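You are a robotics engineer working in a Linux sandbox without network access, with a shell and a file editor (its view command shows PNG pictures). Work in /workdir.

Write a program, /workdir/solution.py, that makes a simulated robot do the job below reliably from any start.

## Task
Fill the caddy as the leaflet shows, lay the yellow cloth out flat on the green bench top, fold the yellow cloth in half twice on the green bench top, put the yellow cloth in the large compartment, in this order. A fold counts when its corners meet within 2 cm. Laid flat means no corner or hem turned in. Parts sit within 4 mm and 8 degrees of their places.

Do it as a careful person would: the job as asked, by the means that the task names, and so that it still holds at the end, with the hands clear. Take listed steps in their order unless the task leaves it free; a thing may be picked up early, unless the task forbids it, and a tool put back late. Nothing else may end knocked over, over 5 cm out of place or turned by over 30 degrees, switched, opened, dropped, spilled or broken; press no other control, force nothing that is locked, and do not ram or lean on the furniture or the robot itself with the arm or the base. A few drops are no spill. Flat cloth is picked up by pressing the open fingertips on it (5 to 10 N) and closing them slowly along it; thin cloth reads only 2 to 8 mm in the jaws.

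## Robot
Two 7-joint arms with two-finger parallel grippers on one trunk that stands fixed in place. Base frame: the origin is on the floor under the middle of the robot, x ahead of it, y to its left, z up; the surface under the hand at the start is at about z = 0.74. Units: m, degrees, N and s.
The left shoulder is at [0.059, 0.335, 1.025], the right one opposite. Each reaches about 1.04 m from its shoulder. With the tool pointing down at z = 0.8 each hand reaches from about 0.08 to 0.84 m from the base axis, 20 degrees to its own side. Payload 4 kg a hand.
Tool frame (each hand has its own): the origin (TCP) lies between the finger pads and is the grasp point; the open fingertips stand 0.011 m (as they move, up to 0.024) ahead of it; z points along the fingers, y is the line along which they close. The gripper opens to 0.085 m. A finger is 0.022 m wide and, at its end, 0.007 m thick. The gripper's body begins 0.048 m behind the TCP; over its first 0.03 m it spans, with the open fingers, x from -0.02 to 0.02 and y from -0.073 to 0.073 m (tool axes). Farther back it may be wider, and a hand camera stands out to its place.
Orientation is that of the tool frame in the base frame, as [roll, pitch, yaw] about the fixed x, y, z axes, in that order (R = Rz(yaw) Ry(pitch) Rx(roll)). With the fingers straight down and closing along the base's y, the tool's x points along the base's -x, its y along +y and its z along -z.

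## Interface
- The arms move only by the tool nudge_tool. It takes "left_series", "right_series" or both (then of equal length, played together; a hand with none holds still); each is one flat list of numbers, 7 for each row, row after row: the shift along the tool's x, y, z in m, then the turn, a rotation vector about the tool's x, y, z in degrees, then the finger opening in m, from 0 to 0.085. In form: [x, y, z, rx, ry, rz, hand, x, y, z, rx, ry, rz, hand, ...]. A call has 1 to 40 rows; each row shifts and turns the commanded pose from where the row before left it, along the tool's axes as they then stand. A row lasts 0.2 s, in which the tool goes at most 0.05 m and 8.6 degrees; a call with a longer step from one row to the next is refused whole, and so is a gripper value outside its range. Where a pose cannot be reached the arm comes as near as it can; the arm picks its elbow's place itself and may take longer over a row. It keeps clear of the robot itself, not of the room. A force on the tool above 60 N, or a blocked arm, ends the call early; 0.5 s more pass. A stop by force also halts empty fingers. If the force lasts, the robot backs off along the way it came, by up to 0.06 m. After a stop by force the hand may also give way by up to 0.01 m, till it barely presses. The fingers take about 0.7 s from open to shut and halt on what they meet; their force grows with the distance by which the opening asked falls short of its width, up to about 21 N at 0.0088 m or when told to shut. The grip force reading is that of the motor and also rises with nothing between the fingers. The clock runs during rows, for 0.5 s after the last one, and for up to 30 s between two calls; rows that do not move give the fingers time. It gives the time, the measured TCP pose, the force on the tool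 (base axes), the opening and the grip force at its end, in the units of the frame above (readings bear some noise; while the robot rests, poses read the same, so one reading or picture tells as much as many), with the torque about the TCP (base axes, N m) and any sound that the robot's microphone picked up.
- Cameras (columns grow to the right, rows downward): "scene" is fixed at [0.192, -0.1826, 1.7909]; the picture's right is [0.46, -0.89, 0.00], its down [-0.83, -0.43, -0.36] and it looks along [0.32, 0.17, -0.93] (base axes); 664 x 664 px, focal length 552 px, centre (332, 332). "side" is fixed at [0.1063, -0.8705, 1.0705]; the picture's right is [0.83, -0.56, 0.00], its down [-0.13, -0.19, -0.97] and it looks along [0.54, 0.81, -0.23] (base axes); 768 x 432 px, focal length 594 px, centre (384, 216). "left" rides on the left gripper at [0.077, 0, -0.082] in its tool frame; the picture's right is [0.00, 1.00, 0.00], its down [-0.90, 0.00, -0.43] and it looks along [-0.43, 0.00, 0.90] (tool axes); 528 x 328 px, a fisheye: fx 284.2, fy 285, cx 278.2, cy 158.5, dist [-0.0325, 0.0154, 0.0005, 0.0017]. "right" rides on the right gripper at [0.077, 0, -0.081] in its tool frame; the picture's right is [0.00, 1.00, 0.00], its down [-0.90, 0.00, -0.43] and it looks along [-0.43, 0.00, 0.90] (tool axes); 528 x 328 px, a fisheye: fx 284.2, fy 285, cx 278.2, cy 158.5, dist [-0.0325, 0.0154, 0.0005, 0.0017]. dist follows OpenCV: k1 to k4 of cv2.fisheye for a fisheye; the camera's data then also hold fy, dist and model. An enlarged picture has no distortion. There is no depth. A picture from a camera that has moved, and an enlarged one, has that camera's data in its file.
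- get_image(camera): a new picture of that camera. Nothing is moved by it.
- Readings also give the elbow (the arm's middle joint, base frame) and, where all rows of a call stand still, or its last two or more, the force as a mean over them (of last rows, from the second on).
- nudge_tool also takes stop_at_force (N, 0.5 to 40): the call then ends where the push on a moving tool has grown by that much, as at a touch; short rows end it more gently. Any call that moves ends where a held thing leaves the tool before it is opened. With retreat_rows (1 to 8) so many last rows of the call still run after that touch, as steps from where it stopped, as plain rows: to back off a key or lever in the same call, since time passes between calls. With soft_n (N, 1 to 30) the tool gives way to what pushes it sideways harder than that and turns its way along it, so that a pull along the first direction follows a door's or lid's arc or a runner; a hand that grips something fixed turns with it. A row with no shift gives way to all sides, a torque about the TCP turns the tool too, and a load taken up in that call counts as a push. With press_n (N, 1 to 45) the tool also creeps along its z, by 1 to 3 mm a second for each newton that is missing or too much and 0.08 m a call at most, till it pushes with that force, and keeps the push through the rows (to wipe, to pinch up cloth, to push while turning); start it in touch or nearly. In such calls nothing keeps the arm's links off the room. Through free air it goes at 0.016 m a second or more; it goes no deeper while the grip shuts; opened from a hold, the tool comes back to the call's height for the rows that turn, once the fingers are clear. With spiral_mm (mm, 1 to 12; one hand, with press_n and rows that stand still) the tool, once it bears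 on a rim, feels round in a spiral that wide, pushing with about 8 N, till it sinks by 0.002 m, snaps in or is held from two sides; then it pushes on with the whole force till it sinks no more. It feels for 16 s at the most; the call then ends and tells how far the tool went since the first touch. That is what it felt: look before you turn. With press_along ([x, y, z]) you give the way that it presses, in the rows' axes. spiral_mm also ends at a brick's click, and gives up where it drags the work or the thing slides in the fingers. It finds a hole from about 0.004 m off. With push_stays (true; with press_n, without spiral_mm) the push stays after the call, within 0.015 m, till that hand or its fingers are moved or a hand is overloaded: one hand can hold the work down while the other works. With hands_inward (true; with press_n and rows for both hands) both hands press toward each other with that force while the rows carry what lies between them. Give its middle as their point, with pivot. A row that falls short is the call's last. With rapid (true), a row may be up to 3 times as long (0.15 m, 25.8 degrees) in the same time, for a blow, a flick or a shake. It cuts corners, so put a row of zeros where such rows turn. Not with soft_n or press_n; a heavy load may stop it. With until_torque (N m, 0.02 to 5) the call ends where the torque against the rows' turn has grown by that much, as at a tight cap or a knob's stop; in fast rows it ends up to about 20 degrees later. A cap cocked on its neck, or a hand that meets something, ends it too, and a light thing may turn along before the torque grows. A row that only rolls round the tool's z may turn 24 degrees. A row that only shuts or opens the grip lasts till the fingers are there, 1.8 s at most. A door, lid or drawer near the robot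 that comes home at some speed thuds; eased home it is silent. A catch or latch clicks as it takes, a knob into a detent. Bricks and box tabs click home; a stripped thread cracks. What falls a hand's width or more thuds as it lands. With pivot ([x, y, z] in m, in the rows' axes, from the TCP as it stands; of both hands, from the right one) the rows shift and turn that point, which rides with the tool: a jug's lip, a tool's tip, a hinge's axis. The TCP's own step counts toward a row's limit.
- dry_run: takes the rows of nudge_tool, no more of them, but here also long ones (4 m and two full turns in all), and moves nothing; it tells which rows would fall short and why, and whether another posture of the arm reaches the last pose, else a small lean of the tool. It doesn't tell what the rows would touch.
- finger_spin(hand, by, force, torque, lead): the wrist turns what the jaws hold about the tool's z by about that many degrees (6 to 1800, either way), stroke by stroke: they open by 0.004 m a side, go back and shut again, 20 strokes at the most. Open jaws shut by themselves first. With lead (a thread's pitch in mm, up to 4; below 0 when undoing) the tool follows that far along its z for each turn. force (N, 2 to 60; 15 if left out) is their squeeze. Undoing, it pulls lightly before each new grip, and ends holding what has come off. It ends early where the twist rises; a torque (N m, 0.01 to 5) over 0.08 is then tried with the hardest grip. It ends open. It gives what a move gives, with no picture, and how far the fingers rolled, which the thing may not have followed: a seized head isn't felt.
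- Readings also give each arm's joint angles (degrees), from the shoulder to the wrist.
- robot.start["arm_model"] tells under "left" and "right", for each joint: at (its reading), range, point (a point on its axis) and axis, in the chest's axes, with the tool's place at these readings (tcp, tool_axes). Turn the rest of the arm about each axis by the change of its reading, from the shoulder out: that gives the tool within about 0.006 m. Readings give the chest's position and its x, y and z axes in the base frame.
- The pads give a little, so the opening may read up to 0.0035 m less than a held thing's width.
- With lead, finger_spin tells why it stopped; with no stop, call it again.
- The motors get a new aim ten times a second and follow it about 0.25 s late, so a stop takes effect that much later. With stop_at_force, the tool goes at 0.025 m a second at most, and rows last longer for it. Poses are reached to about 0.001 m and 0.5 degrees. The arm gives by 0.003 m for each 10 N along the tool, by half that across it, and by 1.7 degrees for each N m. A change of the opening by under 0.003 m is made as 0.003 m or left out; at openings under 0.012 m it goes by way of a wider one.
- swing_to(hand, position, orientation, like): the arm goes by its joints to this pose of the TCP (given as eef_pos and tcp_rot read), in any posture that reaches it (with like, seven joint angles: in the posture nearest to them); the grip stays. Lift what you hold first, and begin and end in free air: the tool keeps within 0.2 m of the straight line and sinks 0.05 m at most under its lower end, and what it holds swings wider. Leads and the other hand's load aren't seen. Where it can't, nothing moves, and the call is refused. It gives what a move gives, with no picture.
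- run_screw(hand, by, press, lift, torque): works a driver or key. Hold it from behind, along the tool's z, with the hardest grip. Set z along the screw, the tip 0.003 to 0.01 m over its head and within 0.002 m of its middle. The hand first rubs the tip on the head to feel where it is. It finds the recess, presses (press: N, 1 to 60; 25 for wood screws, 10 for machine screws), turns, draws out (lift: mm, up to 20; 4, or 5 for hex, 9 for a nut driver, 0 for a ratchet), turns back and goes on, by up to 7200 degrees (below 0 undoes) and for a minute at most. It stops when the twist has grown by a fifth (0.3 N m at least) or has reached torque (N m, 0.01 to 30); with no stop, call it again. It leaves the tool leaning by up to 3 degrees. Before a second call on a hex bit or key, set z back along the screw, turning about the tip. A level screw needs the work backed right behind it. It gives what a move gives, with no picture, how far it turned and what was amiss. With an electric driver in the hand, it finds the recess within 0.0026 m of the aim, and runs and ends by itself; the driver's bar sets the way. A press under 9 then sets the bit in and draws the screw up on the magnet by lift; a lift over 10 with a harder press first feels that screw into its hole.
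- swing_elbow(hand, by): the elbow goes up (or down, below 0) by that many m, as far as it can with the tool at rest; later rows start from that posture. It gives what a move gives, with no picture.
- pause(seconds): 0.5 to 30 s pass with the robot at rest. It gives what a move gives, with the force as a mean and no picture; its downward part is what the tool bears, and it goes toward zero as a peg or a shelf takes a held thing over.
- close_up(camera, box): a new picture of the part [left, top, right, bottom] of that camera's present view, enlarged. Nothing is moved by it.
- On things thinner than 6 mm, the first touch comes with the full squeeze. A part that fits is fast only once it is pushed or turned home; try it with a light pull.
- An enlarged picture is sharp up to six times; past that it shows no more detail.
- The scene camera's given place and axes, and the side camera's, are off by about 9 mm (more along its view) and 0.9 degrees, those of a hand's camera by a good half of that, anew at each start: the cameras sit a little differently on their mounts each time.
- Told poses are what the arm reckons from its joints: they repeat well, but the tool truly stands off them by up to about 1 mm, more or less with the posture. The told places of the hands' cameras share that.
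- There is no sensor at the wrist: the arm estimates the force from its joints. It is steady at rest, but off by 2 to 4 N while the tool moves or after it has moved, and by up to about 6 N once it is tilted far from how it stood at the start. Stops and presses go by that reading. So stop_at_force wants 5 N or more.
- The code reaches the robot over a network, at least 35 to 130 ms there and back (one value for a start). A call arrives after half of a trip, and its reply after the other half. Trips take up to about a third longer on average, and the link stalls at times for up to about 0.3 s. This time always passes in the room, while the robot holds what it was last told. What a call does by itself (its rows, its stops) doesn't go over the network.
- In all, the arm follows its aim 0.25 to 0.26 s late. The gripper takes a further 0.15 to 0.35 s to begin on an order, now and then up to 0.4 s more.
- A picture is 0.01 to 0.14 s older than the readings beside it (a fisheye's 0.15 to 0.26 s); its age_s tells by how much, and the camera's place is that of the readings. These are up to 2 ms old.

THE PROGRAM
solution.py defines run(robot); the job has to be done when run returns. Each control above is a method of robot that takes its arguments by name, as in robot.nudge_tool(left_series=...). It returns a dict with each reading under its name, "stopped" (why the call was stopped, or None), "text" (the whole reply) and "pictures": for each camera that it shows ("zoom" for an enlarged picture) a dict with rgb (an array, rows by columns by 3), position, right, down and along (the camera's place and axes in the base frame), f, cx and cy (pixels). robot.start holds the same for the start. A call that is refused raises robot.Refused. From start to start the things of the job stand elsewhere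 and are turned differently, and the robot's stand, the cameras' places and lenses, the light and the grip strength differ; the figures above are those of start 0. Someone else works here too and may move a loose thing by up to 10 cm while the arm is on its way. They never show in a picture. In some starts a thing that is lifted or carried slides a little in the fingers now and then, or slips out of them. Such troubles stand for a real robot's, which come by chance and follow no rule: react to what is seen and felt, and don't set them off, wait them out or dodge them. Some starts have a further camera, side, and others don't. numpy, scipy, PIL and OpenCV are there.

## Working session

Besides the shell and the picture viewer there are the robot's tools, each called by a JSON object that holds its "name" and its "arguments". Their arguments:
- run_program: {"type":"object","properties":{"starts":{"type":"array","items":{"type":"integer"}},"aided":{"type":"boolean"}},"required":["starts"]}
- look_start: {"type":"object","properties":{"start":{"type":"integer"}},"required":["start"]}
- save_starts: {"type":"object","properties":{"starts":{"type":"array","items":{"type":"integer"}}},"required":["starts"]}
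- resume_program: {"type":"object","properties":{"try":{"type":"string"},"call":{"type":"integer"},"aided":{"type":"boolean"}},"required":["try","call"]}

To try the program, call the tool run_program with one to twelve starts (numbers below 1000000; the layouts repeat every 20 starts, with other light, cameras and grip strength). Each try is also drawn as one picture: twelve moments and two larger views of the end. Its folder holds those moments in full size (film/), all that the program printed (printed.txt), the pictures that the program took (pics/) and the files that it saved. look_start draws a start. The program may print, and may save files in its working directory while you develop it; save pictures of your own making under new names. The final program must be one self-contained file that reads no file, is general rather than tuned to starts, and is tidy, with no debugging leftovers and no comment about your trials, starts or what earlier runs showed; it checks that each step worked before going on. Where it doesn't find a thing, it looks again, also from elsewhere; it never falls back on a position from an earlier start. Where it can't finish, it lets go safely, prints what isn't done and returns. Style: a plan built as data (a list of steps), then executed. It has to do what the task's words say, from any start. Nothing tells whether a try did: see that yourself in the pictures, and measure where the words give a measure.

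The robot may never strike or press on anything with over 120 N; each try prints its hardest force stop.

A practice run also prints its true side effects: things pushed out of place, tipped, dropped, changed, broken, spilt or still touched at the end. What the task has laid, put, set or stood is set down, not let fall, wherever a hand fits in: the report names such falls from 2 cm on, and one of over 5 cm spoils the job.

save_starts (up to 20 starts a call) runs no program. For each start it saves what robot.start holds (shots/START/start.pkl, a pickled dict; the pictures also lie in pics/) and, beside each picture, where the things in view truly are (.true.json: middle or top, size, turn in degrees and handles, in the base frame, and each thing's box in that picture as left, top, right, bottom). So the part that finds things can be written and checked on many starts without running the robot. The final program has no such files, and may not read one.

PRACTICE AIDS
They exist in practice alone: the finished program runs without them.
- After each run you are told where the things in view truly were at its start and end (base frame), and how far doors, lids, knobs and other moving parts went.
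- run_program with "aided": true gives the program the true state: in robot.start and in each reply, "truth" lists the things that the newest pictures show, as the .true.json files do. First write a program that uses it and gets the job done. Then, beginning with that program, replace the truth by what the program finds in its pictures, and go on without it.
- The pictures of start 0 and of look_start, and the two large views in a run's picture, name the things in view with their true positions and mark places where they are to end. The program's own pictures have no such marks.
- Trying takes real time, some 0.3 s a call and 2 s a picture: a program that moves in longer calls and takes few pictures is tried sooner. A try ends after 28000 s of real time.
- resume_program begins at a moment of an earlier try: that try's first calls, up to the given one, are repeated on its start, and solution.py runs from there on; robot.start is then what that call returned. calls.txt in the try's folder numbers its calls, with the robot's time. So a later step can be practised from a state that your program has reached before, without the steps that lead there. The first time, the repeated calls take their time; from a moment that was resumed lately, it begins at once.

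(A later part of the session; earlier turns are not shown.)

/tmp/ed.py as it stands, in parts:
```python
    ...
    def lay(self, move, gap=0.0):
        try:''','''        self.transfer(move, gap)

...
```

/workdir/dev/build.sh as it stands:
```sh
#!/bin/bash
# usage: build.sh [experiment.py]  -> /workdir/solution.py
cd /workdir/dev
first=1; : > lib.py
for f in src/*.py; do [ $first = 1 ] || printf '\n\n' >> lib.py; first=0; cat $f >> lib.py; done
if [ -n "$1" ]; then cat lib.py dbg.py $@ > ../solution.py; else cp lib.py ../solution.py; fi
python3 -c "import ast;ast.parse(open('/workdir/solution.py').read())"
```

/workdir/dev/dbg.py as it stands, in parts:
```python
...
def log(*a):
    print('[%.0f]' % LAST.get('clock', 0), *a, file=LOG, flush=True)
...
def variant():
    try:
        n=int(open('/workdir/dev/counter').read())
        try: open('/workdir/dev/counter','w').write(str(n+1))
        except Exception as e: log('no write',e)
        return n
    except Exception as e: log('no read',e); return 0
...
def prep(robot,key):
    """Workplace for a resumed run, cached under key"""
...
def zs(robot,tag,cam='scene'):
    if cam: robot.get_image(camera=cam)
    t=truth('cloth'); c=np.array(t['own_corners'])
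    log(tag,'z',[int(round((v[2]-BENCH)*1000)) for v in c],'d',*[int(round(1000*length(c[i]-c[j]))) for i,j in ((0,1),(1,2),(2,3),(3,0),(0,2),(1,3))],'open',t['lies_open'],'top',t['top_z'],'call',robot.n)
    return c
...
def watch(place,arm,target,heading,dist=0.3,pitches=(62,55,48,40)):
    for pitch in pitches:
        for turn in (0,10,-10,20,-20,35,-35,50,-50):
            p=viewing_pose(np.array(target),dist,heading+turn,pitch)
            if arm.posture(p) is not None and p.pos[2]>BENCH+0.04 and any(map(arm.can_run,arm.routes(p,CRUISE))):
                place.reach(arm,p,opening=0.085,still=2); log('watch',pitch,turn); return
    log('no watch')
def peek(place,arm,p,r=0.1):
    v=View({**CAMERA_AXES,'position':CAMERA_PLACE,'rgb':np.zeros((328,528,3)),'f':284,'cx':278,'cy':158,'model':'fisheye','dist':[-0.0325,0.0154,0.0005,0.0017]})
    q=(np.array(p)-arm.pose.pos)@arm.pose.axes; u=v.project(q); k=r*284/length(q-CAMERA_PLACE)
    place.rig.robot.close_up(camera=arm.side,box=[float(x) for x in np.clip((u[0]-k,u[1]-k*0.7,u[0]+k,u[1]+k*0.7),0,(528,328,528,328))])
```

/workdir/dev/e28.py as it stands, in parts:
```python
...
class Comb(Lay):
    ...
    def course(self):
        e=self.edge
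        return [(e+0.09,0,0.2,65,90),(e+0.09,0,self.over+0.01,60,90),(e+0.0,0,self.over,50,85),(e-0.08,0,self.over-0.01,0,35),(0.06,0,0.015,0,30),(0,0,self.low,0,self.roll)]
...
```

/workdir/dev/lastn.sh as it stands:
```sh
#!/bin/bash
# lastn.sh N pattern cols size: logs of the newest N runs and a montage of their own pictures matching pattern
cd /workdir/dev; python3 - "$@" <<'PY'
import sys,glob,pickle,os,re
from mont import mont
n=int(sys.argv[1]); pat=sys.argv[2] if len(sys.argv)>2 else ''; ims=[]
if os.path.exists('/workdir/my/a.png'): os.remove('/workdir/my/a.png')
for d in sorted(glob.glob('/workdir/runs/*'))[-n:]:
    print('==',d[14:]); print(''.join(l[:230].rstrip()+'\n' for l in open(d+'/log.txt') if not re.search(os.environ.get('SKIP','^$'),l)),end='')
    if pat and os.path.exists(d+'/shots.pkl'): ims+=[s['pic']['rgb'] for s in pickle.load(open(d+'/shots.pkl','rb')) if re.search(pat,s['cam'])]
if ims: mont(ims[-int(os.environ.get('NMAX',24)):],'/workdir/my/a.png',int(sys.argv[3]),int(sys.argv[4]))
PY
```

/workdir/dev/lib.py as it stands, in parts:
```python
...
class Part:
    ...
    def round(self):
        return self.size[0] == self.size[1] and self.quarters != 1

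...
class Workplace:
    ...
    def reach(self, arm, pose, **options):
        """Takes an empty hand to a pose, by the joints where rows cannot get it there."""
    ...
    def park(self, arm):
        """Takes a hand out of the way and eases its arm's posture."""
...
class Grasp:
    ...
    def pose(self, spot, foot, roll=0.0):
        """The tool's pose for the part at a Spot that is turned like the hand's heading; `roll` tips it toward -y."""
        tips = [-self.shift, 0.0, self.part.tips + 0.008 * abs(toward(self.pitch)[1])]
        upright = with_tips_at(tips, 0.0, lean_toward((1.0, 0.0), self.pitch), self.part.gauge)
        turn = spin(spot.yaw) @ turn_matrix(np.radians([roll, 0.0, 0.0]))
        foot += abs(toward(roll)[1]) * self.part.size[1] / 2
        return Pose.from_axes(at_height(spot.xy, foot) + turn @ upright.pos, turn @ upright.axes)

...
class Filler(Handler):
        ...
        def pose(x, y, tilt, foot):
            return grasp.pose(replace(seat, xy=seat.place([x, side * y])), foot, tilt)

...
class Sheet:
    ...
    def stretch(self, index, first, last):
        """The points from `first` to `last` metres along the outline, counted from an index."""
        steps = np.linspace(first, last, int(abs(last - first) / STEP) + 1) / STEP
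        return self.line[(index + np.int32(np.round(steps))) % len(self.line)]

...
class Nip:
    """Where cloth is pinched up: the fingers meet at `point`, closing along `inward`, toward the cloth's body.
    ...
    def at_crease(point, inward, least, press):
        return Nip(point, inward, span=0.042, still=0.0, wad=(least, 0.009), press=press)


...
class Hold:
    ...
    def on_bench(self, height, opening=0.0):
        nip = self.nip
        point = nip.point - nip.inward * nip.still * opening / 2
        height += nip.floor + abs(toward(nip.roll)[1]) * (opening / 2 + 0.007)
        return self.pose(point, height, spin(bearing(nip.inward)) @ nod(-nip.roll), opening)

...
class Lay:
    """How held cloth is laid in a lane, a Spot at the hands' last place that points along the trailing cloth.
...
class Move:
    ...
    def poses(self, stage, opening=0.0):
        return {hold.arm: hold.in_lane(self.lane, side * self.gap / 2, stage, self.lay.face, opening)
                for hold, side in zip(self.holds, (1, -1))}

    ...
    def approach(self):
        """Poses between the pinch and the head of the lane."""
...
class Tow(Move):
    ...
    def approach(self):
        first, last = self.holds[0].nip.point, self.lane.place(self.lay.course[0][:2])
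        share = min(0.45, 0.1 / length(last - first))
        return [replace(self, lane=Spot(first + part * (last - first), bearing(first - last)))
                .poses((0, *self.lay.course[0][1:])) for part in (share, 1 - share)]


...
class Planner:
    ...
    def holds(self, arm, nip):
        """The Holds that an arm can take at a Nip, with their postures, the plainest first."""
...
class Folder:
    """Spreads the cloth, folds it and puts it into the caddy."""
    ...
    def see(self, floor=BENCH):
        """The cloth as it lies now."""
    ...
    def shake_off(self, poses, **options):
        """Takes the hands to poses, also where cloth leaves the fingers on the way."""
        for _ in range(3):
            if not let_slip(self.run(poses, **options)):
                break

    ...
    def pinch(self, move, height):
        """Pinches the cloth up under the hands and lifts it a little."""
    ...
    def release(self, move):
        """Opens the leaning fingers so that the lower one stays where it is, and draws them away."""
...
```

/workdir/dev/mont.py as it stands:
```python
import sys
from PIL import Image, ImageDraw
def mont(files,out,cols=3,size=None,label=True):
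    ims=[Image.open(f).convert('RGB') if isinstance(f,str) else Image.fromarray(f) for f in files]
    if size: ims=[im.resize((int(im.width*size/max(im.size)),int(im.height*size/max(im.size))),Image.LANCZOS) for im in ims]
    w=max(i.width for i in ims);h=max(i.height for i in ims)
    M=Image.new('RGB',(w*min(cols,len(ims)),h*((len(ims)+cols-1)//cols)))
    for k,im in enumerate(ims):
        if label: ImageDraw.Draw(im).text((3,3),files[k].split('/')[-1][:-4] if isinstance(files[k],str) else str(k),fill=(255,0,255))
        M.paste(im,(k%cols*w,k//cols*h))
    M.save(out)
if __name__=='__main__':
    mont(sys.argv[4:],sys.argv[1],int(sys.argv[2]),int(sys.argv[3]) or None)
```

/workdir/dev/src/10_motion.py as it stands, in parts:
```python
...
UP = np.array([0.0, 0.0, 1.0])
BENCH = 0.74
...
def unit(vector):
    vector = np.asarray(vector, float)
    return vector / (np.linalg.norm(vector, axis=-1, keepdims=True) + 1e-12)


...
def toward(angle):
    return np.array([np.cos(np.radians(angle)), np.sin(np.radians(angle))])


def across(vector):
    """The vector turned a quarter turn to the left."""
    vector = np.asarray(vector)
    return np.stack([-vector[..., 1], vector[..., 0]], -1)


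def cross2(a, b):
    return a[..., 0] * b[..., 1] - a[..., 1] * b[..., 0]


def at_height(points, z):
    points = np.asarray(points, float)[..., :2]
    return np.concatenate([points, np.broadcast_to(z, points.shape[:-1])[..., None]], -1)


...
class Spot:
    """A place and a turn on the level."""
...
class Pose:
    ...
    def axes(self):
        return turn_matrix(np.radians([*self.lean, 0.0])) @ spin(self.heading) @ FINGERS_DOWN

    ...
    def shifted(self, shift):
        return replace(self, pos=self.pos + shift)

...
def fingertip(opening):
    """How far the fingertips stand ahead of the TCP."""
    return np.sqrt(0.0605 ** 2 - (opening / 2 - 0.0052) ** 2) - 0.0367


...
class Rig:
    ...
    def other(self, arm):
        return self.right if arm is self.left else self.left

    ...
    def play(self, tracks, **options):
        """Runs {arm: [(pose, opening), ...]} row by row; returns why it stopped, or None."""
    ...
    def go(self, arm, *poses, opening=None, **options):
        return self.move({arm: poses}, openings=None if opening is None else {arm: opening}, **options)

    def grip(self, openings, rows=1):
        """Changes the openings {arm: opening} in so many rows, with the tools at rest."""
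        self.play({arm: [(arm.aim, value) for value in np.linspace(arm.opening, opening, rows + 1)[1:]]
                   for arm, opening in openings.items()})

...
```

```bash
cd /workdir/dev; cat > e37.py <<'EOF'
def second_fold(edge):
    return Lay(0.19, 0.2, hoist=True, course=(
        (edge + 0.04, 0, 0.215, 65, 90), (edge + 0.04, 0, 0.07, 65, 90), (edge - 0.03, 0, 0.055, 55, 85),
        (edge - 0.19, 0, 0.03, 10, 45), (0, 0, 0.016, 0, 38)))
@exp
def run(robot):
    place=prep(robot,'46'); rig=place.rig; F=Folder(place); k=variant(); arm=rig.left
    F.where=Spot(np.array([0.44,0.017]),90.0); F.layers=2; F.closed=np.array([1.0,0])
    inset,dy,slant=PLANS[k]
    sheet=F.see(); spot, spine = sheet.spot, toward(sheet.spot.yaw + 90)
    spine *= np.sign(spine @ F.closed) * (sheet.size[1] / 2 - inset)
    trail=max((toward(spot.yaw + turn) for turn in (0, 180)), key=lambda way: way[1])
    hand=np.sign(cross2(trail,F.closed))
    nip=replace(Nip.at_crease(spot.xy+spine+dy*trail, trail, 0.0009, 9),slant=slant*hand)
    move=F.planner.move((nip,),0.0,F.combing_lanes); h=move.holds[0]; log(h.facing,h.pitch,move.lane)
    watch(place,rig.right,at_height(spot.xy,BENCH),45,0.33)
    place.reach(arm,h.on_bench(0.06,0.042),opening=0.042,speed=0.24)
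    F.pinch(move,0.05); peek(place,rig.right,at_height(spot.xy,BENCH),0.18); robot.get_image(camera='left')
    F.run(move.approach()[0],speed=0.1,still=3); peek(place,rig.right,arm.pose.pos-0.1*UP,0.2); zs(robot,'air','left')
    F.run(move.poses(move.lay.course[0]),speed=0.15,still=3); zs(robot,'head','left')
    F.run(*map(move.poses,move.lay.course[1:]),speed=0.1,still=1); zs(robot,'laid','left')
    F.release(move); F.where=Spot(move.lane.place([0.09,0]),move.lane.yaw); F.see(); zs(robot,'F2',None)
PLANS=[(0.012,0,45),(0.025,0,45),(0.012,0.004,25)]
EOF
echo 0 > counter; ./build.sh e37.py
```

```text
(no output)
```

{"name": "resume_program", "arguments": {"try": "117_start46", "call": 231, "aided": true}}

```text
start 46: the program ran to its end; ended at 558 s after 25 calls; force stops 0; side effects: none; picture: runs/126_start46/film.png
truly, at the start (base frame, m): wooden caddy middle [0.641, -0.393, 0.755], turned -4.0 degrees; divider middle [0.452, 0.17, 0.758], turned -109.0 degrees; cream shoe brush middle [0.583, 0.347, 0.759], turned -99.0 degrees; black shoe brush middle [0.701, -0.064, 0.759], turned -90.0 degrees; round dauber middle [0.623, 0.014, 0.758], turned 81.0 degrees; red wax tin middle [0.419, 0.379, 0.752], turned 139.0 degrees; yellow cloth middle [0.674, 0.166, 0.763], its own corners [[0.662, 0.178, 0.741], [0.679, 0.072, 0.742], [0.612, 0.201, 0.741], [0.651, 0.269, 0.742]], 19% lying open; green bench top top [0.68, -0.1, 0.74], turned -90.0 degrees; large compartment top [0.646, -0.334, 0.746], turned -4.0 degrees
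truly, at the end (base frame, m): wooden caddy middle [0.642, -0.396, 0.755], turned -4.0 degrees; divider middle [0.639, -0.448, 0.764], turned 176.0 degrees; cream shoe brush middle [0.607, -0.482, 0.765], turned 176.0 degrees; black shoe brush middle [0.603, -0.535, 0.765], turned 176.0 degrees; round dauber middle [0.703, -0.489, 0.764], turned 50.0 degrees; red wax tin middle [0.7, -0.542, 0.758], turned 33.0 degrees; yellow cloth middle [0.572, 0.225, 0.743], its own corners [[0.56, 0.322, 0.743], [0.577, 0.322, 0.751], [0.575, 0.323, 0.743], [0.565, 0.321, 0.741]], 28% lying open; green bench top top [0.68, -0.1, 0.74], turned -90.0 degrees; large compartment top [0.646, -0.337, 0.746], turned -4.0 degrees
```

```bash
cd /workdir/dev; ./lastn.sh 1 . 4 420
```

```text
== 126_start46
[496] SEE 0 cover 0.52 size [301. 150.] lacks [144, 143, 144, 41]  | open 0.5 top 0.751 d 3 292 10 295 294 293
[496] 1 0 Spot(xy=array([0.5775, 0.129 ]), yaw=90.0)
[507] watch 62 35
[524]   lifted [0.0047] [0.0047] [0.0047]
[527] air z [19, 17, 15, 23] d 15 3 25 31 18 25 open 0.11 top 0.961 call 14
[533] head z [24, 20, 18, 24] d 19 2 20 30 21 20 open 0.11 top 0.962 call 16
[541] laid z [3, 11, 3, 1] d 19 8 10 5 15 16 open 0.27 top 0.764 call 18
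[558] SEE 1 cover 0.27 size [157. 155.] lacks [206, 149, 148, 144]  | open 0.28 top 0.764 d 19 8 10 5 15 16
[558] F2 z [3, 11, 3, 1] d 19 8 10 5 15 16 open 0.28 top 0.764 call 25
```

View /workdir/my/a.png

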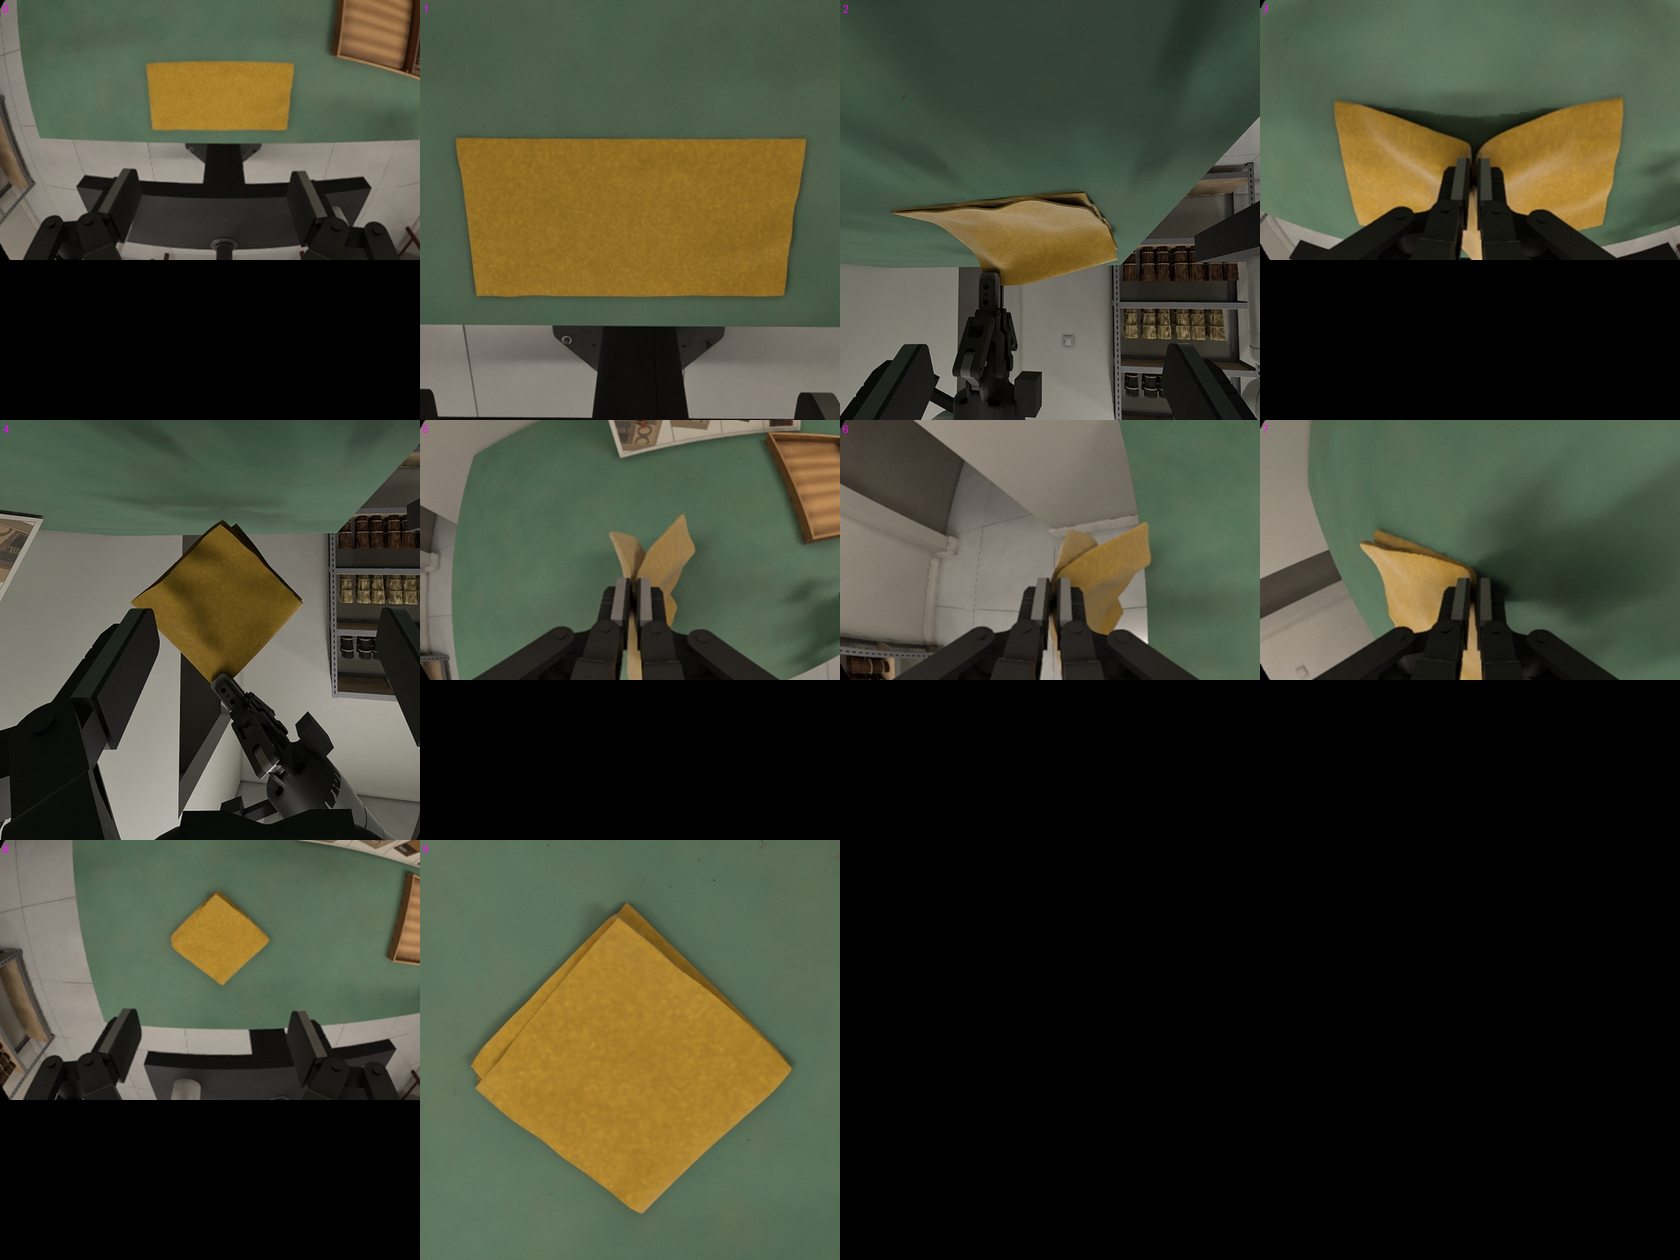

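```bash
cd /workdir/dev; sed -i "s/^PLANS=.*/PLANS=[(0.012,0,45),(0.025,0,45),(0.012,0.004,45),(0.012,-0.004,45)]/; s/^    watch(/    if k==0: watch(/; s/F.pinch(move,0.05); peek.*/F.pinch(move,0.05); robot.get_image(camera='left')/; s/peek(place,rig.right,arm.pose.pos-0.1\*UP,0.2); //; s/zs(robot,'head','left')/pass/" e37.py; ./build.sh e37.py; cat counter
```

```text
1
```

{"name": "resume_program", "arguments": {"try": "117_start46", "call": 231, "aided": true}}

```text
start 46: the program ran to its end; ended at 541 s after 20 calls; force stops 0; side effects: none; picture: runs/127_start46/film.png
truly, at the start (base frame, m): wooden caddy middle [0.641, -0.393, 0.755], turned -4.0 degrees; divider middle [0.452, 0.17, 0.758], turned -109.0 degrees; cream shoe brush middle [0.583, 0.347, 0.759], turned -99.0 degrees; black shoe brush middle [0.701, -0.064, 0.759], turned -90.0 degrees; round dauber middle [0.623, 0.014, 0.758], turned 81.0 degrees; red wax tin middle [0.419, 0.379, 0.752], turned 139.0 degrees; yellow cloth middle [0.674, 0.166, 0.763], its own corners [[0.662, 0.178, 0.741], [0.679, 0.072, 0.742], [0.612, 0.201, 0.741], [0.651, 0.269, 0.742]], 19% lying open; green bench top top [0.68, -0.1, 0.74], turned -90.0 degrees; large compartment top [0.646, -0.334, 0.746], turned -4.0 degrees
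truly, at the end (base frame, m): wooden caddy middle [0.642, -0.396, 0.755], turned -4.0 degrees; divider middle [0.639, -0.448, 0.764], turned 176.0 degrees; cream shoe brush middle [0.607, -0.482, 0.765], turned 176.0 degrees; black shoe brush middle [0.603, -0.535, 0.765], turned 176.0 degrees; round dauber middle [0.703, -0.489, 0.764], turned 50.0 degrees; red wax tin middle [0.7, -0.542, 0.758], turned 33.0 degrees; yellow cloth middle [0.583, 0.212, 0.744], its own corners [[0.571, 0.311, 0.742], [0.59, 0.31, 0.751], [0.588, 0.31, 0.743], [0.582, 0.308, 0.741]], 28% lying open; green bench top top [0.68, -0.1, 0.74], turned -90.0 degrees; large compartment top [0.646, -0.337, 0.746], turned -4.0 degrees
```

{"name": "resume_program", "arguments": {"try": "117_start46", "call": 231, "aided": true}}

```text
start 46: the program ran to its end; ended at 537 s after 20 calls; force stops 0; side effects: none; picture: runs/128_start46/film.png
truly, at the start (base frame, m): wooden caddy middle [0.641, -0.393, 0.755], turned -4.0 degrees; divider middle [0.452, 0.17, 0.758], turned -109.0 degrees; cream shoe brush middle [0.583, 0.347, 0.759], turned -99.0 degrees; black shoe brush middle [0.701, -0.064, 0.759], turned -90.0 degrees; round dauber middle [0.623, 0.014, 0.758], turned 81.0 degrees; red wax tin middle [0.419, 0.379, 0.752], turned 139.0 degrees; yellow cloth middle [0.674, 0.166, 0.763], its own corners [[0.662, 0.178, 0.741], [0.679, 0.072, 0.742], [0.612, 0.201, 0.741], [0.651, 0.269, 0.742]], 19% lying open; green bench top top [0.68, -0.1, 0.74], turned -90.0 degrees; large compartment top [0.646, -0.334, 0.746], turned -4.0 degrees
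truly, at the end (base frame, m): wooden caddy middle [0.642, -0.396, 0.755], turned -4.0 degrees; divider middle [0.639, -0.448, 0.764], turned 176.0 degrees; cream shoe brush middle [0.607, -0.482, 0.765], turned 176.0 degrees; black shoe brush middle [0.603, -0.535, 0.765], turned 176.0 degrees; round dauber middle [0.703, -0.489, 0.764], turned 50.0 degrees; red wax tin middle [0.7, -0.542, 0.758], turned 33.0 degrees; yellow cloth middle [0.572, 0.217, 0.744], its own corners [[0.557, 0.315, 0.743], [0.576, 0.313, 0.751], [0.57, 0.315, 0.744], [0.565, 0.315, 0.741]], 28% lying open; green bench top top [0.68, -0.1, 0.74], turned -90.0 degrees; large compartment top [0.646, -0.337, 0.746], turned -4.0 degrees
```

{"name": "resume_program", "arguments": {"try": "117_start46", "call": 231, "aided": true}}

```text
start 46: the program ran to its end; ended at 538 s after 20 calls; force stops 0; side effects: none; picture: runs/129_start46/film.png
truly, at the start (base frame, m): wooden caddy middle [0.641, -0.393, 0.755], turned -4.0 degrees; divider middle [0.452, 0.17, 0.758], turned -109.0 degrees; cream shoe brush middle [0.583, 0.347, 0.759], turned -99.0 degrees; black shoe brush middle [0.701, -0.064, 0.759], turned -90.0 degrees; round dauber middle [0.623, 0.014, 0.758], turned 81.0 degrees; red wax tin middle [0.419, 0.379, 0.752], turned 139.0 degrees; yellow cloth middle [0.674, 0.166, 0.763], its own corners [[0.662, 0.178, 0.741], [0.679, 0.072, 0.742], [0.612, 0.201, 0.741], [0.651, 0.269, 0.742]], 19% lying open; green bench top top [0.68, -0.1, 0.74], turned -90.0 degrees; large compartment top [0.646, -0.334, 0.746], turned -4.0 degrees
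truly, at the end (base frame, m): wooden caddy middle [0.642, -0.396, 0.755], turned -4.0 degrees; divider middle [0.639, -0.448, 0.764], turned 176.0 degrees; cream shoe brush middle [0.607, -0.482, 0.765], turned 176.0 degrees; black shoe brush middle [0.603, -0.535, 0.765], turned 176.0 degrees; round dauber middle [0.703, -0.489, 0.764], turned 50.0 degrees; red wax tin middle [0.7, -0.542, 0.758], turned 33.0 degrees; yellow cloth middle [0.58, 0.219, 0.746], its own corners [[0.579, 0.314, 0.745], [0.602, 0.316, 0.748], [0.588, 0.319, 0.741], [0.569, 0.317, 0.741]], 28% lying open; green bench top top [0.68, -0.1, 0.74], turned -90.0 degrees; large compartment top [0.646, -0.337, 0.746], turned -4.0 degrees
```

```bash
cd /workdir/dev; ./lastn.sh 3 . 7 280
```

```text
== 127_start46
[496] SEE 0 cover 0.51 size [300. 150.] lacks [144, 144, 144, 42]  | open 0.5 top 0.751 d 3 292 10 295 294 293
[496] 1 0 Spot(xy=array([0.5775, 0.129 ]), yaw=90.0)
[514]   lifted [0.0055] [0.0051] [0.0051]
[518] air z [33, 29, 27, 34] d 24 2 20 33 24 21 open 0.09 top 0.973 call 11
[532] laid z [2, 11, 3, 1] d 21 8 8 11 18 13 open 0.27 top 0.762 call 14
[541] SEE 1 cover 0.27 size [158. 156.] lacks [205, 149, 145, 147]  | open 0.28 top 0.762 d 21 8 7 11 17 13
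[541] F2 z [2, 11, 3, 1] d 21 8 7 11 17 13 open 0.28 top 0.762 call 20
== 128_start46
[496] SEE 0 cover 0.52 size [301. 150.] lacks [144, 144, 144, 42]  | open 0.5 top 0.751 d 3 292 10 295 294 293
[496] 1 0 Spot(xy=array([0.5775, 0.129 ]), yaw=90.0)
[510]   lifted [0.0035] [0.0035] [0.0035]
[513] air z [21, 20, 19, 23] d 14 2 20 27 14 21 open 0.1 top 0.964 call 11
[527] laid z [3, 10, 4, 1] d 20 9 6 8 13 14 open 0.27 top 0.766 call 14
[536] SEE 1 cover 0.27 size [156. 155.] lacks [207, 150, 149, 144]  | open 0.28 top 0.761 d 21 9 6 8 13 15
[536] F2 z [3, 11, 4, 1] d 21 9 6 8 13 15 open 0.28 top 0.761 call 20
== 129_start46
[496] SEE 0 cover 0.51 size [300. 150.] lacks [144, 144, 144, 42]  | open 0.5 top 0.751 d 3 292 10 295 294 293
[496] 1 0 Spot(xy=array([0.5775, 0.129 ]), yaw=90.0)
[512]   lifted [0.002] [0.002] [0.002]
[515] air z [26, 21, 19, 29] d 34 24 25 26 13 41 open 0.12 top 0.954 call 11
[529] laid z [6, 8, 1, 1] d 23 16 20 12 11 35 open 0.27 top 0.78 call 14
[538] SEE 1 cover 0.27 size [168. 150.] lacks [209, 155, 152, 148]  | open 0.28 top 0.779 d 23 16 19 11 11 34
[538] F2 z [5, 8, 1, 1] d 23 16 19 11 11 34 open 0.28 top 0.779 call 20
```

View /workdir/my/a.png

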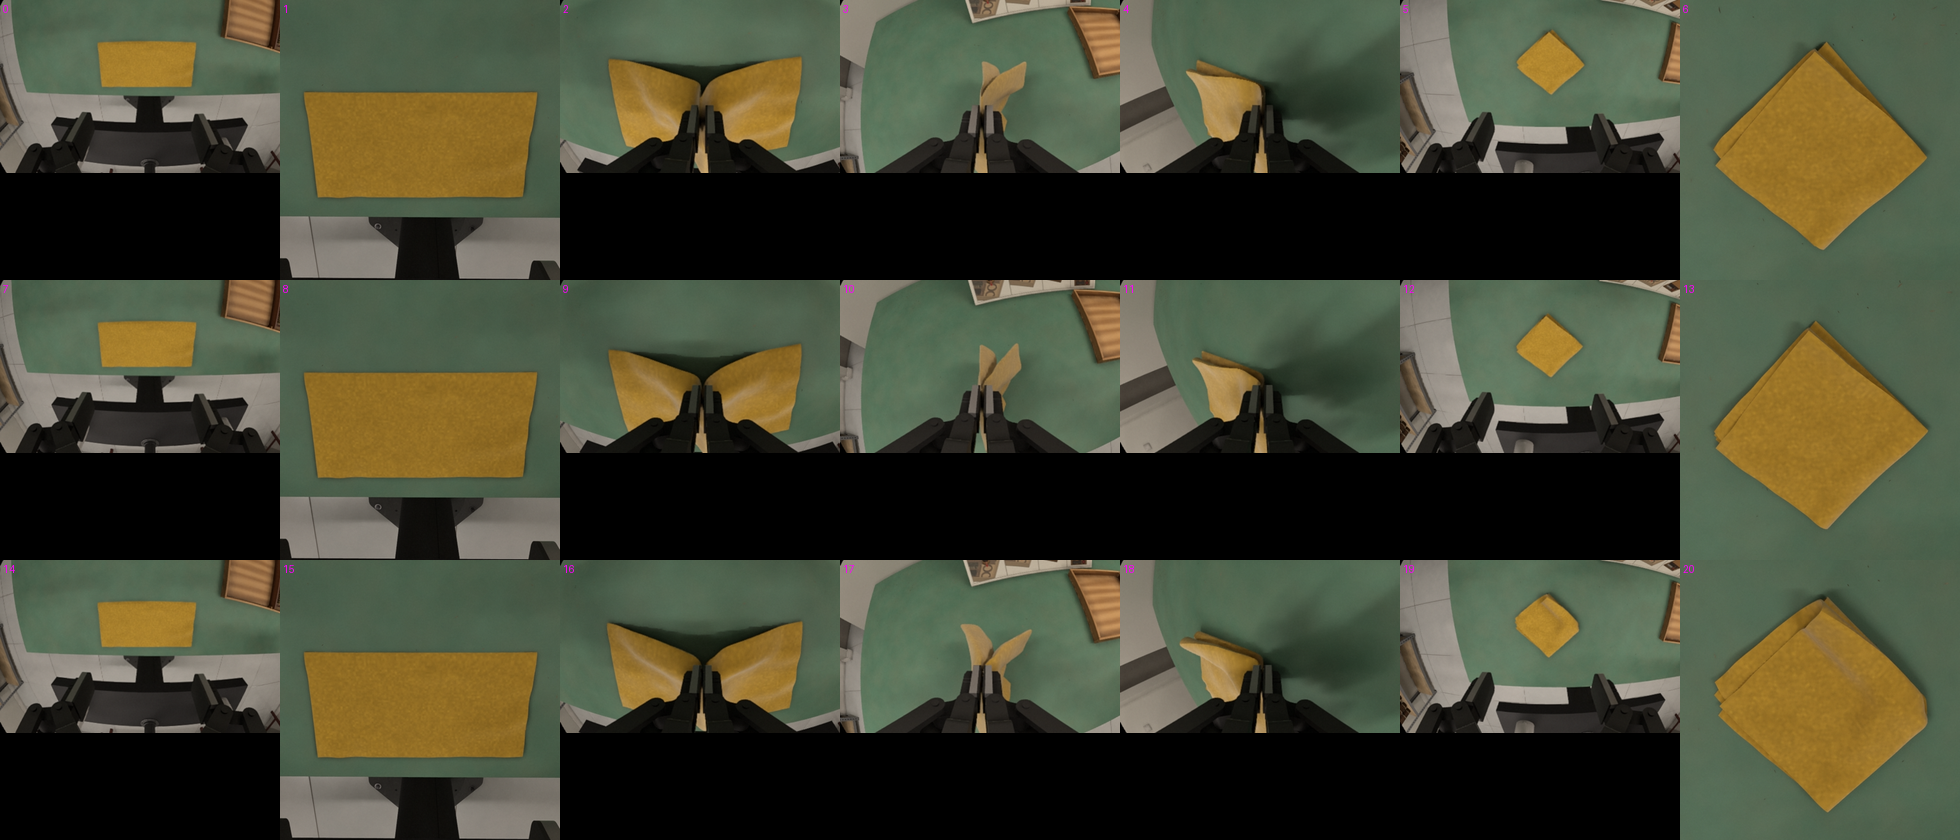

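```bash
cd /workdir/dev; python3 -c "import mujoco" 2>&1 | tail -1; tail -n 22 e33.py; for r in 121 122 123; do for d in ../runs/${r}_*; do echo == $d; cut -c1-260 $d/log.txt | head -30; done; done
```

```text
 }
def trial(robot,F,name,point,inward,lift=0.03):
    rig=F.rig; arm=rig.left; script=SCRIPTS[name]
    hold=Hold(arm,Nip(point,inward,span=script[0][0],still=0.0),1,0)
    F.place.reach(arm,hold.on_bench(0.05,script[0][0]),opening=script[0][0],speed=0.24)
    out=pinch(F,hold,script); robot.get_image(camera='left')
    rig.play({arm:[(arm.aim.shifted(0.001*min(r,6)*UP),0.0) for r in range(1,9)]}); w=arm.width
    rig.go(arm,hold.on_bench(lift),speed=0.1,still=2); robot.get_image(camera='left')
    log('TRIAL',name,out,'->',round(w*1000,1),round(arm.width*1000,1))
    return hold
@exp
def run(robot):
    place=prep(robot,'46'); rig=place.rig; F=Folder(place); k=variant(); arm=rig.left
    place.park(rig.right)
    name=PLANS[k]
    for end,d in ((1,0.0733),(0,0.0733),(None,0)):
        a,b=strip(robot); u=unit(b-a) if end!=0 else u; sp=-across(u)
        p=(b-d*u if end==1 else a+d*u if end==0 else (a+b)/2)+0.073*sp
        hold=trial(robot,F,name,p,u)
        F.shake_off({arm:hold.on_bench(0.006)},speed=0.1); rig.grip({arm:0.03},3)
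        F.stroke([hold],np.linspace(0.03,0.084,6)); F.shake_off({arm:hold.on_bench(0.06,0.084)})
PLANS=['base','relax','wide','double','inch']
== ../runs/121_start46
[509] TRIAL base [(4.7, np.float64(2.4), 12)] -> 4.7 4.7
[530] TRIAL base [(2.3, np.float64(2.3), 12)] -> 2.3 2.3
[539]   ! 26 nudge_tool stopped in row 2 (left hand): the held thing left the tool; the commanded pose is now the measured one {}
[556] TRIAL base [(4.3, np.float64(2.2), 12)] -> 2.3 2.3
== ../runs/122_start46
[496] SEE 0 cover 0.52 size [301. 150.] lacks [144, 144, 144, 42]  | open 0.5 top 0.751 d 3 292 10 295 294 293
[496] [0.3005 0.1501] Spot(xy=array([0.4395, 0.017 ]), yaw=90.22080840170383)
[506] watch 62 35
[522] spine [(5.1, 2.3, 10)] (5.1, 5.1)
[526] pre z [6, 5, 1, 10] d 2 292 10 295 294 293 open 0.5 top 0.754 call 18
[540] mid [(4.7, 2.7, 7)] (4.7, 4.7)
== ../runs/123_start46
[496] SEE 0 cover 0.52 size [301. 150.] lacks [144, 144, 144, 42]  | open 0.5 top 0.751 d 3 292 10 295 294 293
[496] {'stopped': None, 'text': 'right hand would fall short: row 2, 3 (row 2: joint 4 at its end (1 is at the shoulder); short by 0.01 m and 0.0 degrees; no clear posture reaches the last pose from here)', 'right hand would fall short': 'row 2, 3 (row 2: join
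[496] {'stopped': None, 'text': 'every row is in reach', 'every row is in reach': '', 'truth': [{'name': 'wooden caddy', 'centre': [0.642, -0.396, 0.755], 'size': [0.228, 0.344, 0.03], 'yaw': -4.0, 'tilt': 0, 'foot_top_z': [0.74, 0.77]}, {'name': 'divider', 'c
[496] expect 2 [301. 150.] lack 0 fill 0.981
[496] fold 2
[501]   astray 0
[514]   lifted [0.0051] [0.0047] [0.0047]
[527]   lifted [0.0043] [0.0043] [0.0043]
[542]   laid [0.0043] [-1.  2.  0.]
[557] SEE 1 cover 0.26 size [155. 154.] lacks [207, 153, 151, 143]  | open 0.27 top 0.753 d 8 5 5 13 8 9
[557] expect 4 [155. 154.] lack 2 fill 0.956
[557] F2 z [7, 8, 3, 1] d 8 5 5 13 8 9 open 0.27 top 0.753 call 28
[557] expect 4 [155. 154.] lack 2 fill 0.956
[568] caddy ([0.9, -1.3], -0.16)
[568] move [('right', 1, 0, [0.545, 0.132])] 0.0 [ 0.6977 -0.3968] 491 face 1
[573]   astray 0
[582]   lifted [0.0051] [0.0051] [0.0051]
[594]   laid [0.0047] [1. 2. 2.]
[603] SEE 2 cover 0.27 size [160. 159.] lacks [200, 146, 146, 141]  | open 0.26 top 0.761 d 7 6 2 13 11 8
[603] expect 4 [160. 159.] lack 0 fill 0.906
[603] Traceback (most recent call last):
  File "solution.py", line 2643, in run
    try: f(robot)
         ~^^^^^^^
  File "solution.py", line 2666, in run
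    F.fold_again(); zs(robot,'F2',None); F.stow(); zs(robot,'ST',None)
                                         ~~~~~~^^
  File "solution.py", line 2471, in stow
    raise Spoilt("it does not lie within the compartment")
<run_path>.Spoilt: it does not lie within the compartment
```

```bash
cd /workdir/dev; cat > e38.py <<'EOF'
def staged(F,hold,script):
    """script: (from,to,rows,press or None,rise)"""
    rig,arm=F.rig,hold.arm; out=[]
    rig.go(arm,hold.on_bench(0.006,script[0][0]),speed=0.15); z=0.006
    for k,(a,b,rows,press,rise) in enumerate(script):
        ops=list(np.linspace(a,b,rows+1)) if a!=b else [a]
        lead=3 if k==0 else 2
        asked=[a]*(lead-1)+ops+[b]*2; reached=[a]*(lead+1)+ops
        rig.play({arm:[(hold.on_bench(z+rise,now),nx) for now,nx in zip(reached,asked)]},**({'press_n':press} if press else {}))
        tip=float(arm.pose.pos[2]+fingertip(arm.width)*arm.pose.axes[2,2]-BENCH)
        z=tip if press else z+rise
        out.append((round(arm.width*1000,1),round(tip*1000,1),round(arm.force[2])))
    return out
SCRIPTS={
 'base':[(0.042,0,7,9,0)],
 'light':[(0.042,0,7,5,0)],
 'relax0':[(0.042,0.030,3,8,0),(0.030,0,5,None,0)],
 'relax1':[(0.042,0.030,3,8,0),(0.030,0,5,None,0.001)],
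 'relax2':[(0.042,0.030,3,8,0),(0.030,0,5,None,0.002)],
 'wide':[(0.084,0,13,7,0)],
 'wrelax':[(0.084,0.064,4,7,0),(0.064,0,10,None,0.0005)],
}
def trial(robot,F,name,point,inward,inset,row):
    rig=F.rig; arm=rig.left; script=SCRIPTS[name]
    nip=Nip(point,inward,span=script[0][0],still=0.0)
    hold=next((h for h,_ in F.planner.holds(arm,nip) if h.pitch==0),None)
    if hold is None:
        arm=rig.right; hold=next((h for h,_ in F.planner.holds(arm,nip) if h.pitch==0),None)
        if hold is None: log('no hold'); return
    F.place.park(rig.other(arm))
    F.place.reach(arm,hold.on_bench(0.05,script[0][0]),opening=script[0][0],speed=0.24)
    out=staged(F,hold,script)
    rig.play({arm:[(arm.aim.shifted(0.001*min(r,6)*UP),0.0) for r in range(1,9)]}); w=arm.width
    rig.go(arm,hold.on_bench(0.035),speed=0.1,still=2); robot.get_image(camera=arm.side)
    log('TRIAL',name,inset,row,out,'->',round(w*1000,1),round(arm.width*1000,1)); w=arm.width
    F.shake_off({arm:hold.on_bench(0.006)},speed=0.1); rig.grip({arm:0.03},3); F.shake_off({arm:hold.on_bench(0.06,0.03)})
    return w
def site(F,row,inset):
    sheet=F.see(); spot=sheet.spot; u=toward(spot.yaw); u=u*np.sign(cross2(F.closed,u)); sp=-across(u)
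    if row==0: return spot.xy+sp*(sheet.size[1]/2-inset/1000),u
    s=np.sign(row); k=int(np.argmax(sheet.line@(sp+s*u))); d=0.1495-0.0244*abs(row)
    edge=sheet.stretch(k,-s*0.015,-s*(d-0.01)); v=unit(edge[-1]-edge[0]); n=across(v)*np.sign(-across(v)@sp)
    end=sheet.stretch(k,s*0.01,s*0.04); e=np.mean((end-edge[0])@v)
    return edge[0]+v*(e+d)+n*inset/1000,-s*v
def series(robot,F,plan):
    for name,inset,row in plan:
        p,u=site(F,row,inset); trial(robot,F,name,p,u,inset,row)
EOF
cat > e39.py <<'EOF'
@exp
def run(robot):
    place=prep(robot,'46'); F=Folder(place); k=variant()
    F.where=Spot(np.array([0.44,0.017]),90.0); F.layers=2; F.closed=np.array([1.0,0])
    series(robot,F,PLANS[k])
PLANS=[[('relax1',73,0),('relax0',73,3),('relax2',73,-3)],[('wrelax',25,0),('relax1',25,3),('light',25,-3)]]
EOF
echo 0 > counter; ./build.sh e38.py e39.py; grep -h -A3 "fold 2" ../runs/125*/log.txt | grep lifted | cut -c1-80
```

```text
[669]   lifted [0.0052] [0.0052] [0.0052]
[676]   lifted [0.0059] [0.0031] [0.0031]
[1354]   lifted [0.0059] [0.0023] [0.0023]
[706]   lifted [0.0057] [0.0032] [0.0032]
[1128]   lifted [0.0027] [0.0024] [0.0024]
[1447]   lifted [0.0032] [0.0032] [0.0032]
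[825]   lifted [0.0024] [0.0024] [0.0024]
[1349]   lifted [0.006] [0.0032] [0.0032]
[643]   lifted [0.0056] [0.0037] [0.0037]
[1245]   lifted [0.0037] [0.0037] [0.0037]
[670]   lifted [0.002] [0.002] [0.002]
[1442]   lifted [0.0064] [0.0024] [0.0024]
[949]   lifted [0.0023] [0.0023] [0.0023]
[799]   lifted [0.0056] [0.0053] [0.0053]
[1553]   lifted [0.006] [0.0019] [0.0019]
[569]   lifted [0.0065] [0.004] [0.004]
[1171]   lifted [0.0032] [0.0032] [0.0032]
[1100]   lifted [0.0032] [0.0032] [0.0027]
```

{"name": "resume_program", "arguments": {"try": "117_start46", "call": 231, "aided": true}}

```text
start 46: the program ran to its end; ended at 568 s after 39 calls; force stops 0; side effects: none; picture: runs/130_start46/film.png
truly, at the start (base frame, m): wooden caddy middle [0.641, -0.393, 0.755], turned -4.0 degrees; divider middle [0.452, 0.17, 0.758], turned -109.0 degrees; cream shoe brush middle [0.583, 0.347, 0.759], turned -99.0 degrees; black shoe brush middle [0.701, -0.064, 0.759], turned -90.0 degrees; round dauber middle [0.623, 0.014, 0.758], turned 81.0 degrees; red wax tin middle [0.419, 0.379, 0.752], turned 139.0 degrees; yellow cloth middle [0.674, 0.166, 0.763], its own corners [[0.662, 0.178, 0.741], [0.679, 0.072, 0.742], [0.612, 0.201, 0.741], [0.651, 0.269, 0.742]], 19% lying open; green bench top top [0.68, -0.1, 0.74], turned -90.0 degrees; large compartment top [0.646, -0.334, 0.746], turned -4.0 degrees
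truly, at the end (base frame, m): wooden caddy middle [0.642, -0.396, 0.755], turned -4.0 degrees; divider middle [0.639, -0.448, 0.764], turned 176.0 degrees; cream shoe brush middle [0.607, -0.482, 0.765], turned 176.0 degrees; black shoe brush middle [0.603, -0.535, 0.765], turned 176.0 degrees; round dauber middle [0.703, -0.489, 0.764], turned 50.0 degrees; red wax tin middle [0.7, -0.542, 0.758], turned 33.0 degrees; yellow cloth middle [0.432, 0.015, 0.743], its own corners [[0.35, 0.14, 0.741], [0.361, 0.153, 0.747], [0.368, -0.134, 0.741], [0.365, -0.11, 0.749]], 50% lying open; green bench top top [0.68, -0.1, 0.74], turned -90.0 degrees; large compartment top [0.646, -0.337, 0.746], turned -4.0 degrees; shoe care set leaflet middle [0.885, -0.139, 0.873], turned -89.0 degrees
```

{"name": "resume_program", "arguments": {"try": "117_start46", "call": 231, "aided": true}}

```text
start 46: the program ran to its end; ended at 568 s after 38 calls; force stops 0; side effects: none; picture: runs/131_start46/film.png
truly, at the start (base frame, m): wooden caddy middle [0.641, -0.393, 0.755], turned -4.0 degrees; divider middle [0.452, 0.17, 0.758], turned -109.0 degrees; cream shoe brush middle [0.583, 0.347, 0.759], turned -99.0 degrees; black shoe brush middle [0.701, -0.064, 0.759], turned -90.0 degrees; round dauber middle [0.623, 0.014, 0.758], turned 81.0 degrees; red wax tin middle [0.419, 0.379, 0.752], turned 139.0 degrees; yellow cloth middle [0.674, 0.166, 0.763], its own corners [[0.662, 0.178, 0.741], [0.679, 0.072, 0.742], [0.612, 0.201, 0.741], [0.651, 0.269, 0.742]], 19% lying open; green bench top top [0.68, -0.1, 0.74], turned -90.0 degrees; large compartment top [0.646, -0.334, 0.746], turned -4.0 degrees
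truly, at the end (base frame, m): wooden caddy middle [0.642, -0.396, 0.755], turned -4.0 degrees; divider middle [0.639, -0.448, 0.764], turned 176.0 degrees; cream shoe brush middle [0.607, -0.482, 0.765], turned 176.0 degrees; black shoe brush middle [0.603, -0.535, 0.765], turned 176.0 degrees; round dauber middle [0.703, -0.489, 0.764], turned 50.0 degrees; red wax tin middle [0.7, -0.542, 0.758], turned 33.0 degrees; yellow cloth middle [0.451, 0.006, 0.745], its own corners [[0.392, 0.145, 0.746], [0.391, 0.144, 0.744], [0.41, -0.136, 0.741], [0.413, -0.136, 0.75]], 43% lying open; green bench top top [0.68, -0.1, 0.74], turned -90.0 degrees; large compartment top [0.646, -0.337, 0.746], turned -4.0 degrees; shoe care set leaflet middle [0.885, -0.139, 0.873], turned -89.0 degrees
```

```bash
cd /workdir/dev; ./lastn.sh 2 . 6 330
```

```text
== 130_start46
[496] SEE 0 cover 0.52 size [301. 150.] lacks [144, 144, 144, 42]  | open 0.5 top 0.751 d 3 292 10 295 294 293
[512] TRIAL relax1 73 0 [(28.9, 2.5, 8), (2.0, 2.1, 6)] -> 2.0 2.0
[519] SEE 1 cover 0.50 size [299. 153.] lacks [149, 147, 143, 48]  | open 0.51 top 0.761 d 23 295 17 263 277 281
[538] TRIAL relax0 73 3 [(28.1, 2.3, 6), (3.9, 2.5, 8)] -> 2.0 2.0
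[550] SEE 2 cover 0.49 size [296. 154.] lacks [150, 147, 142, 49]  | open 0.49 top 0.762 d 18 280 17 255 267 268
[564] TRIAL relax2 73 -3 [(28.9, 2.4, 7), (2.0, 2.5, 4)] -> 2.0 2.0
== 131_start46
[496] SEE 0 cover 0.52 size [301. 150.] lacks [144, 144, 144, 42]  | open 0.5 top 0.751 d 3 292 10 295 294 293
[512] TRIAL wrelax 25 0 [(62.0, 2.5, 4), (3.9, 2.2, 5)] -> 3.9 3.9
[519] SEE 1 cover 0.42 size [269. 184.] lacks [160, 147, 128, 63]  | open 0.42 top 0.774 d 2 265 11 266 266 266
[538] TRIAL relax1 25 3 [(28.5, 2.5, 7), (5.1, 2.4, 6)] -> 5.1 5.1
[545] SEE 2 cover 0.43 size [273. 179.] lacks [159, 148, 130, 61]  | open 0.43 top 0.779 d 2 269 12 271 270 270
[563] TRIAL light 25 -3 [(5.1, 2.6, 6)] -> 5.1 5.1
```

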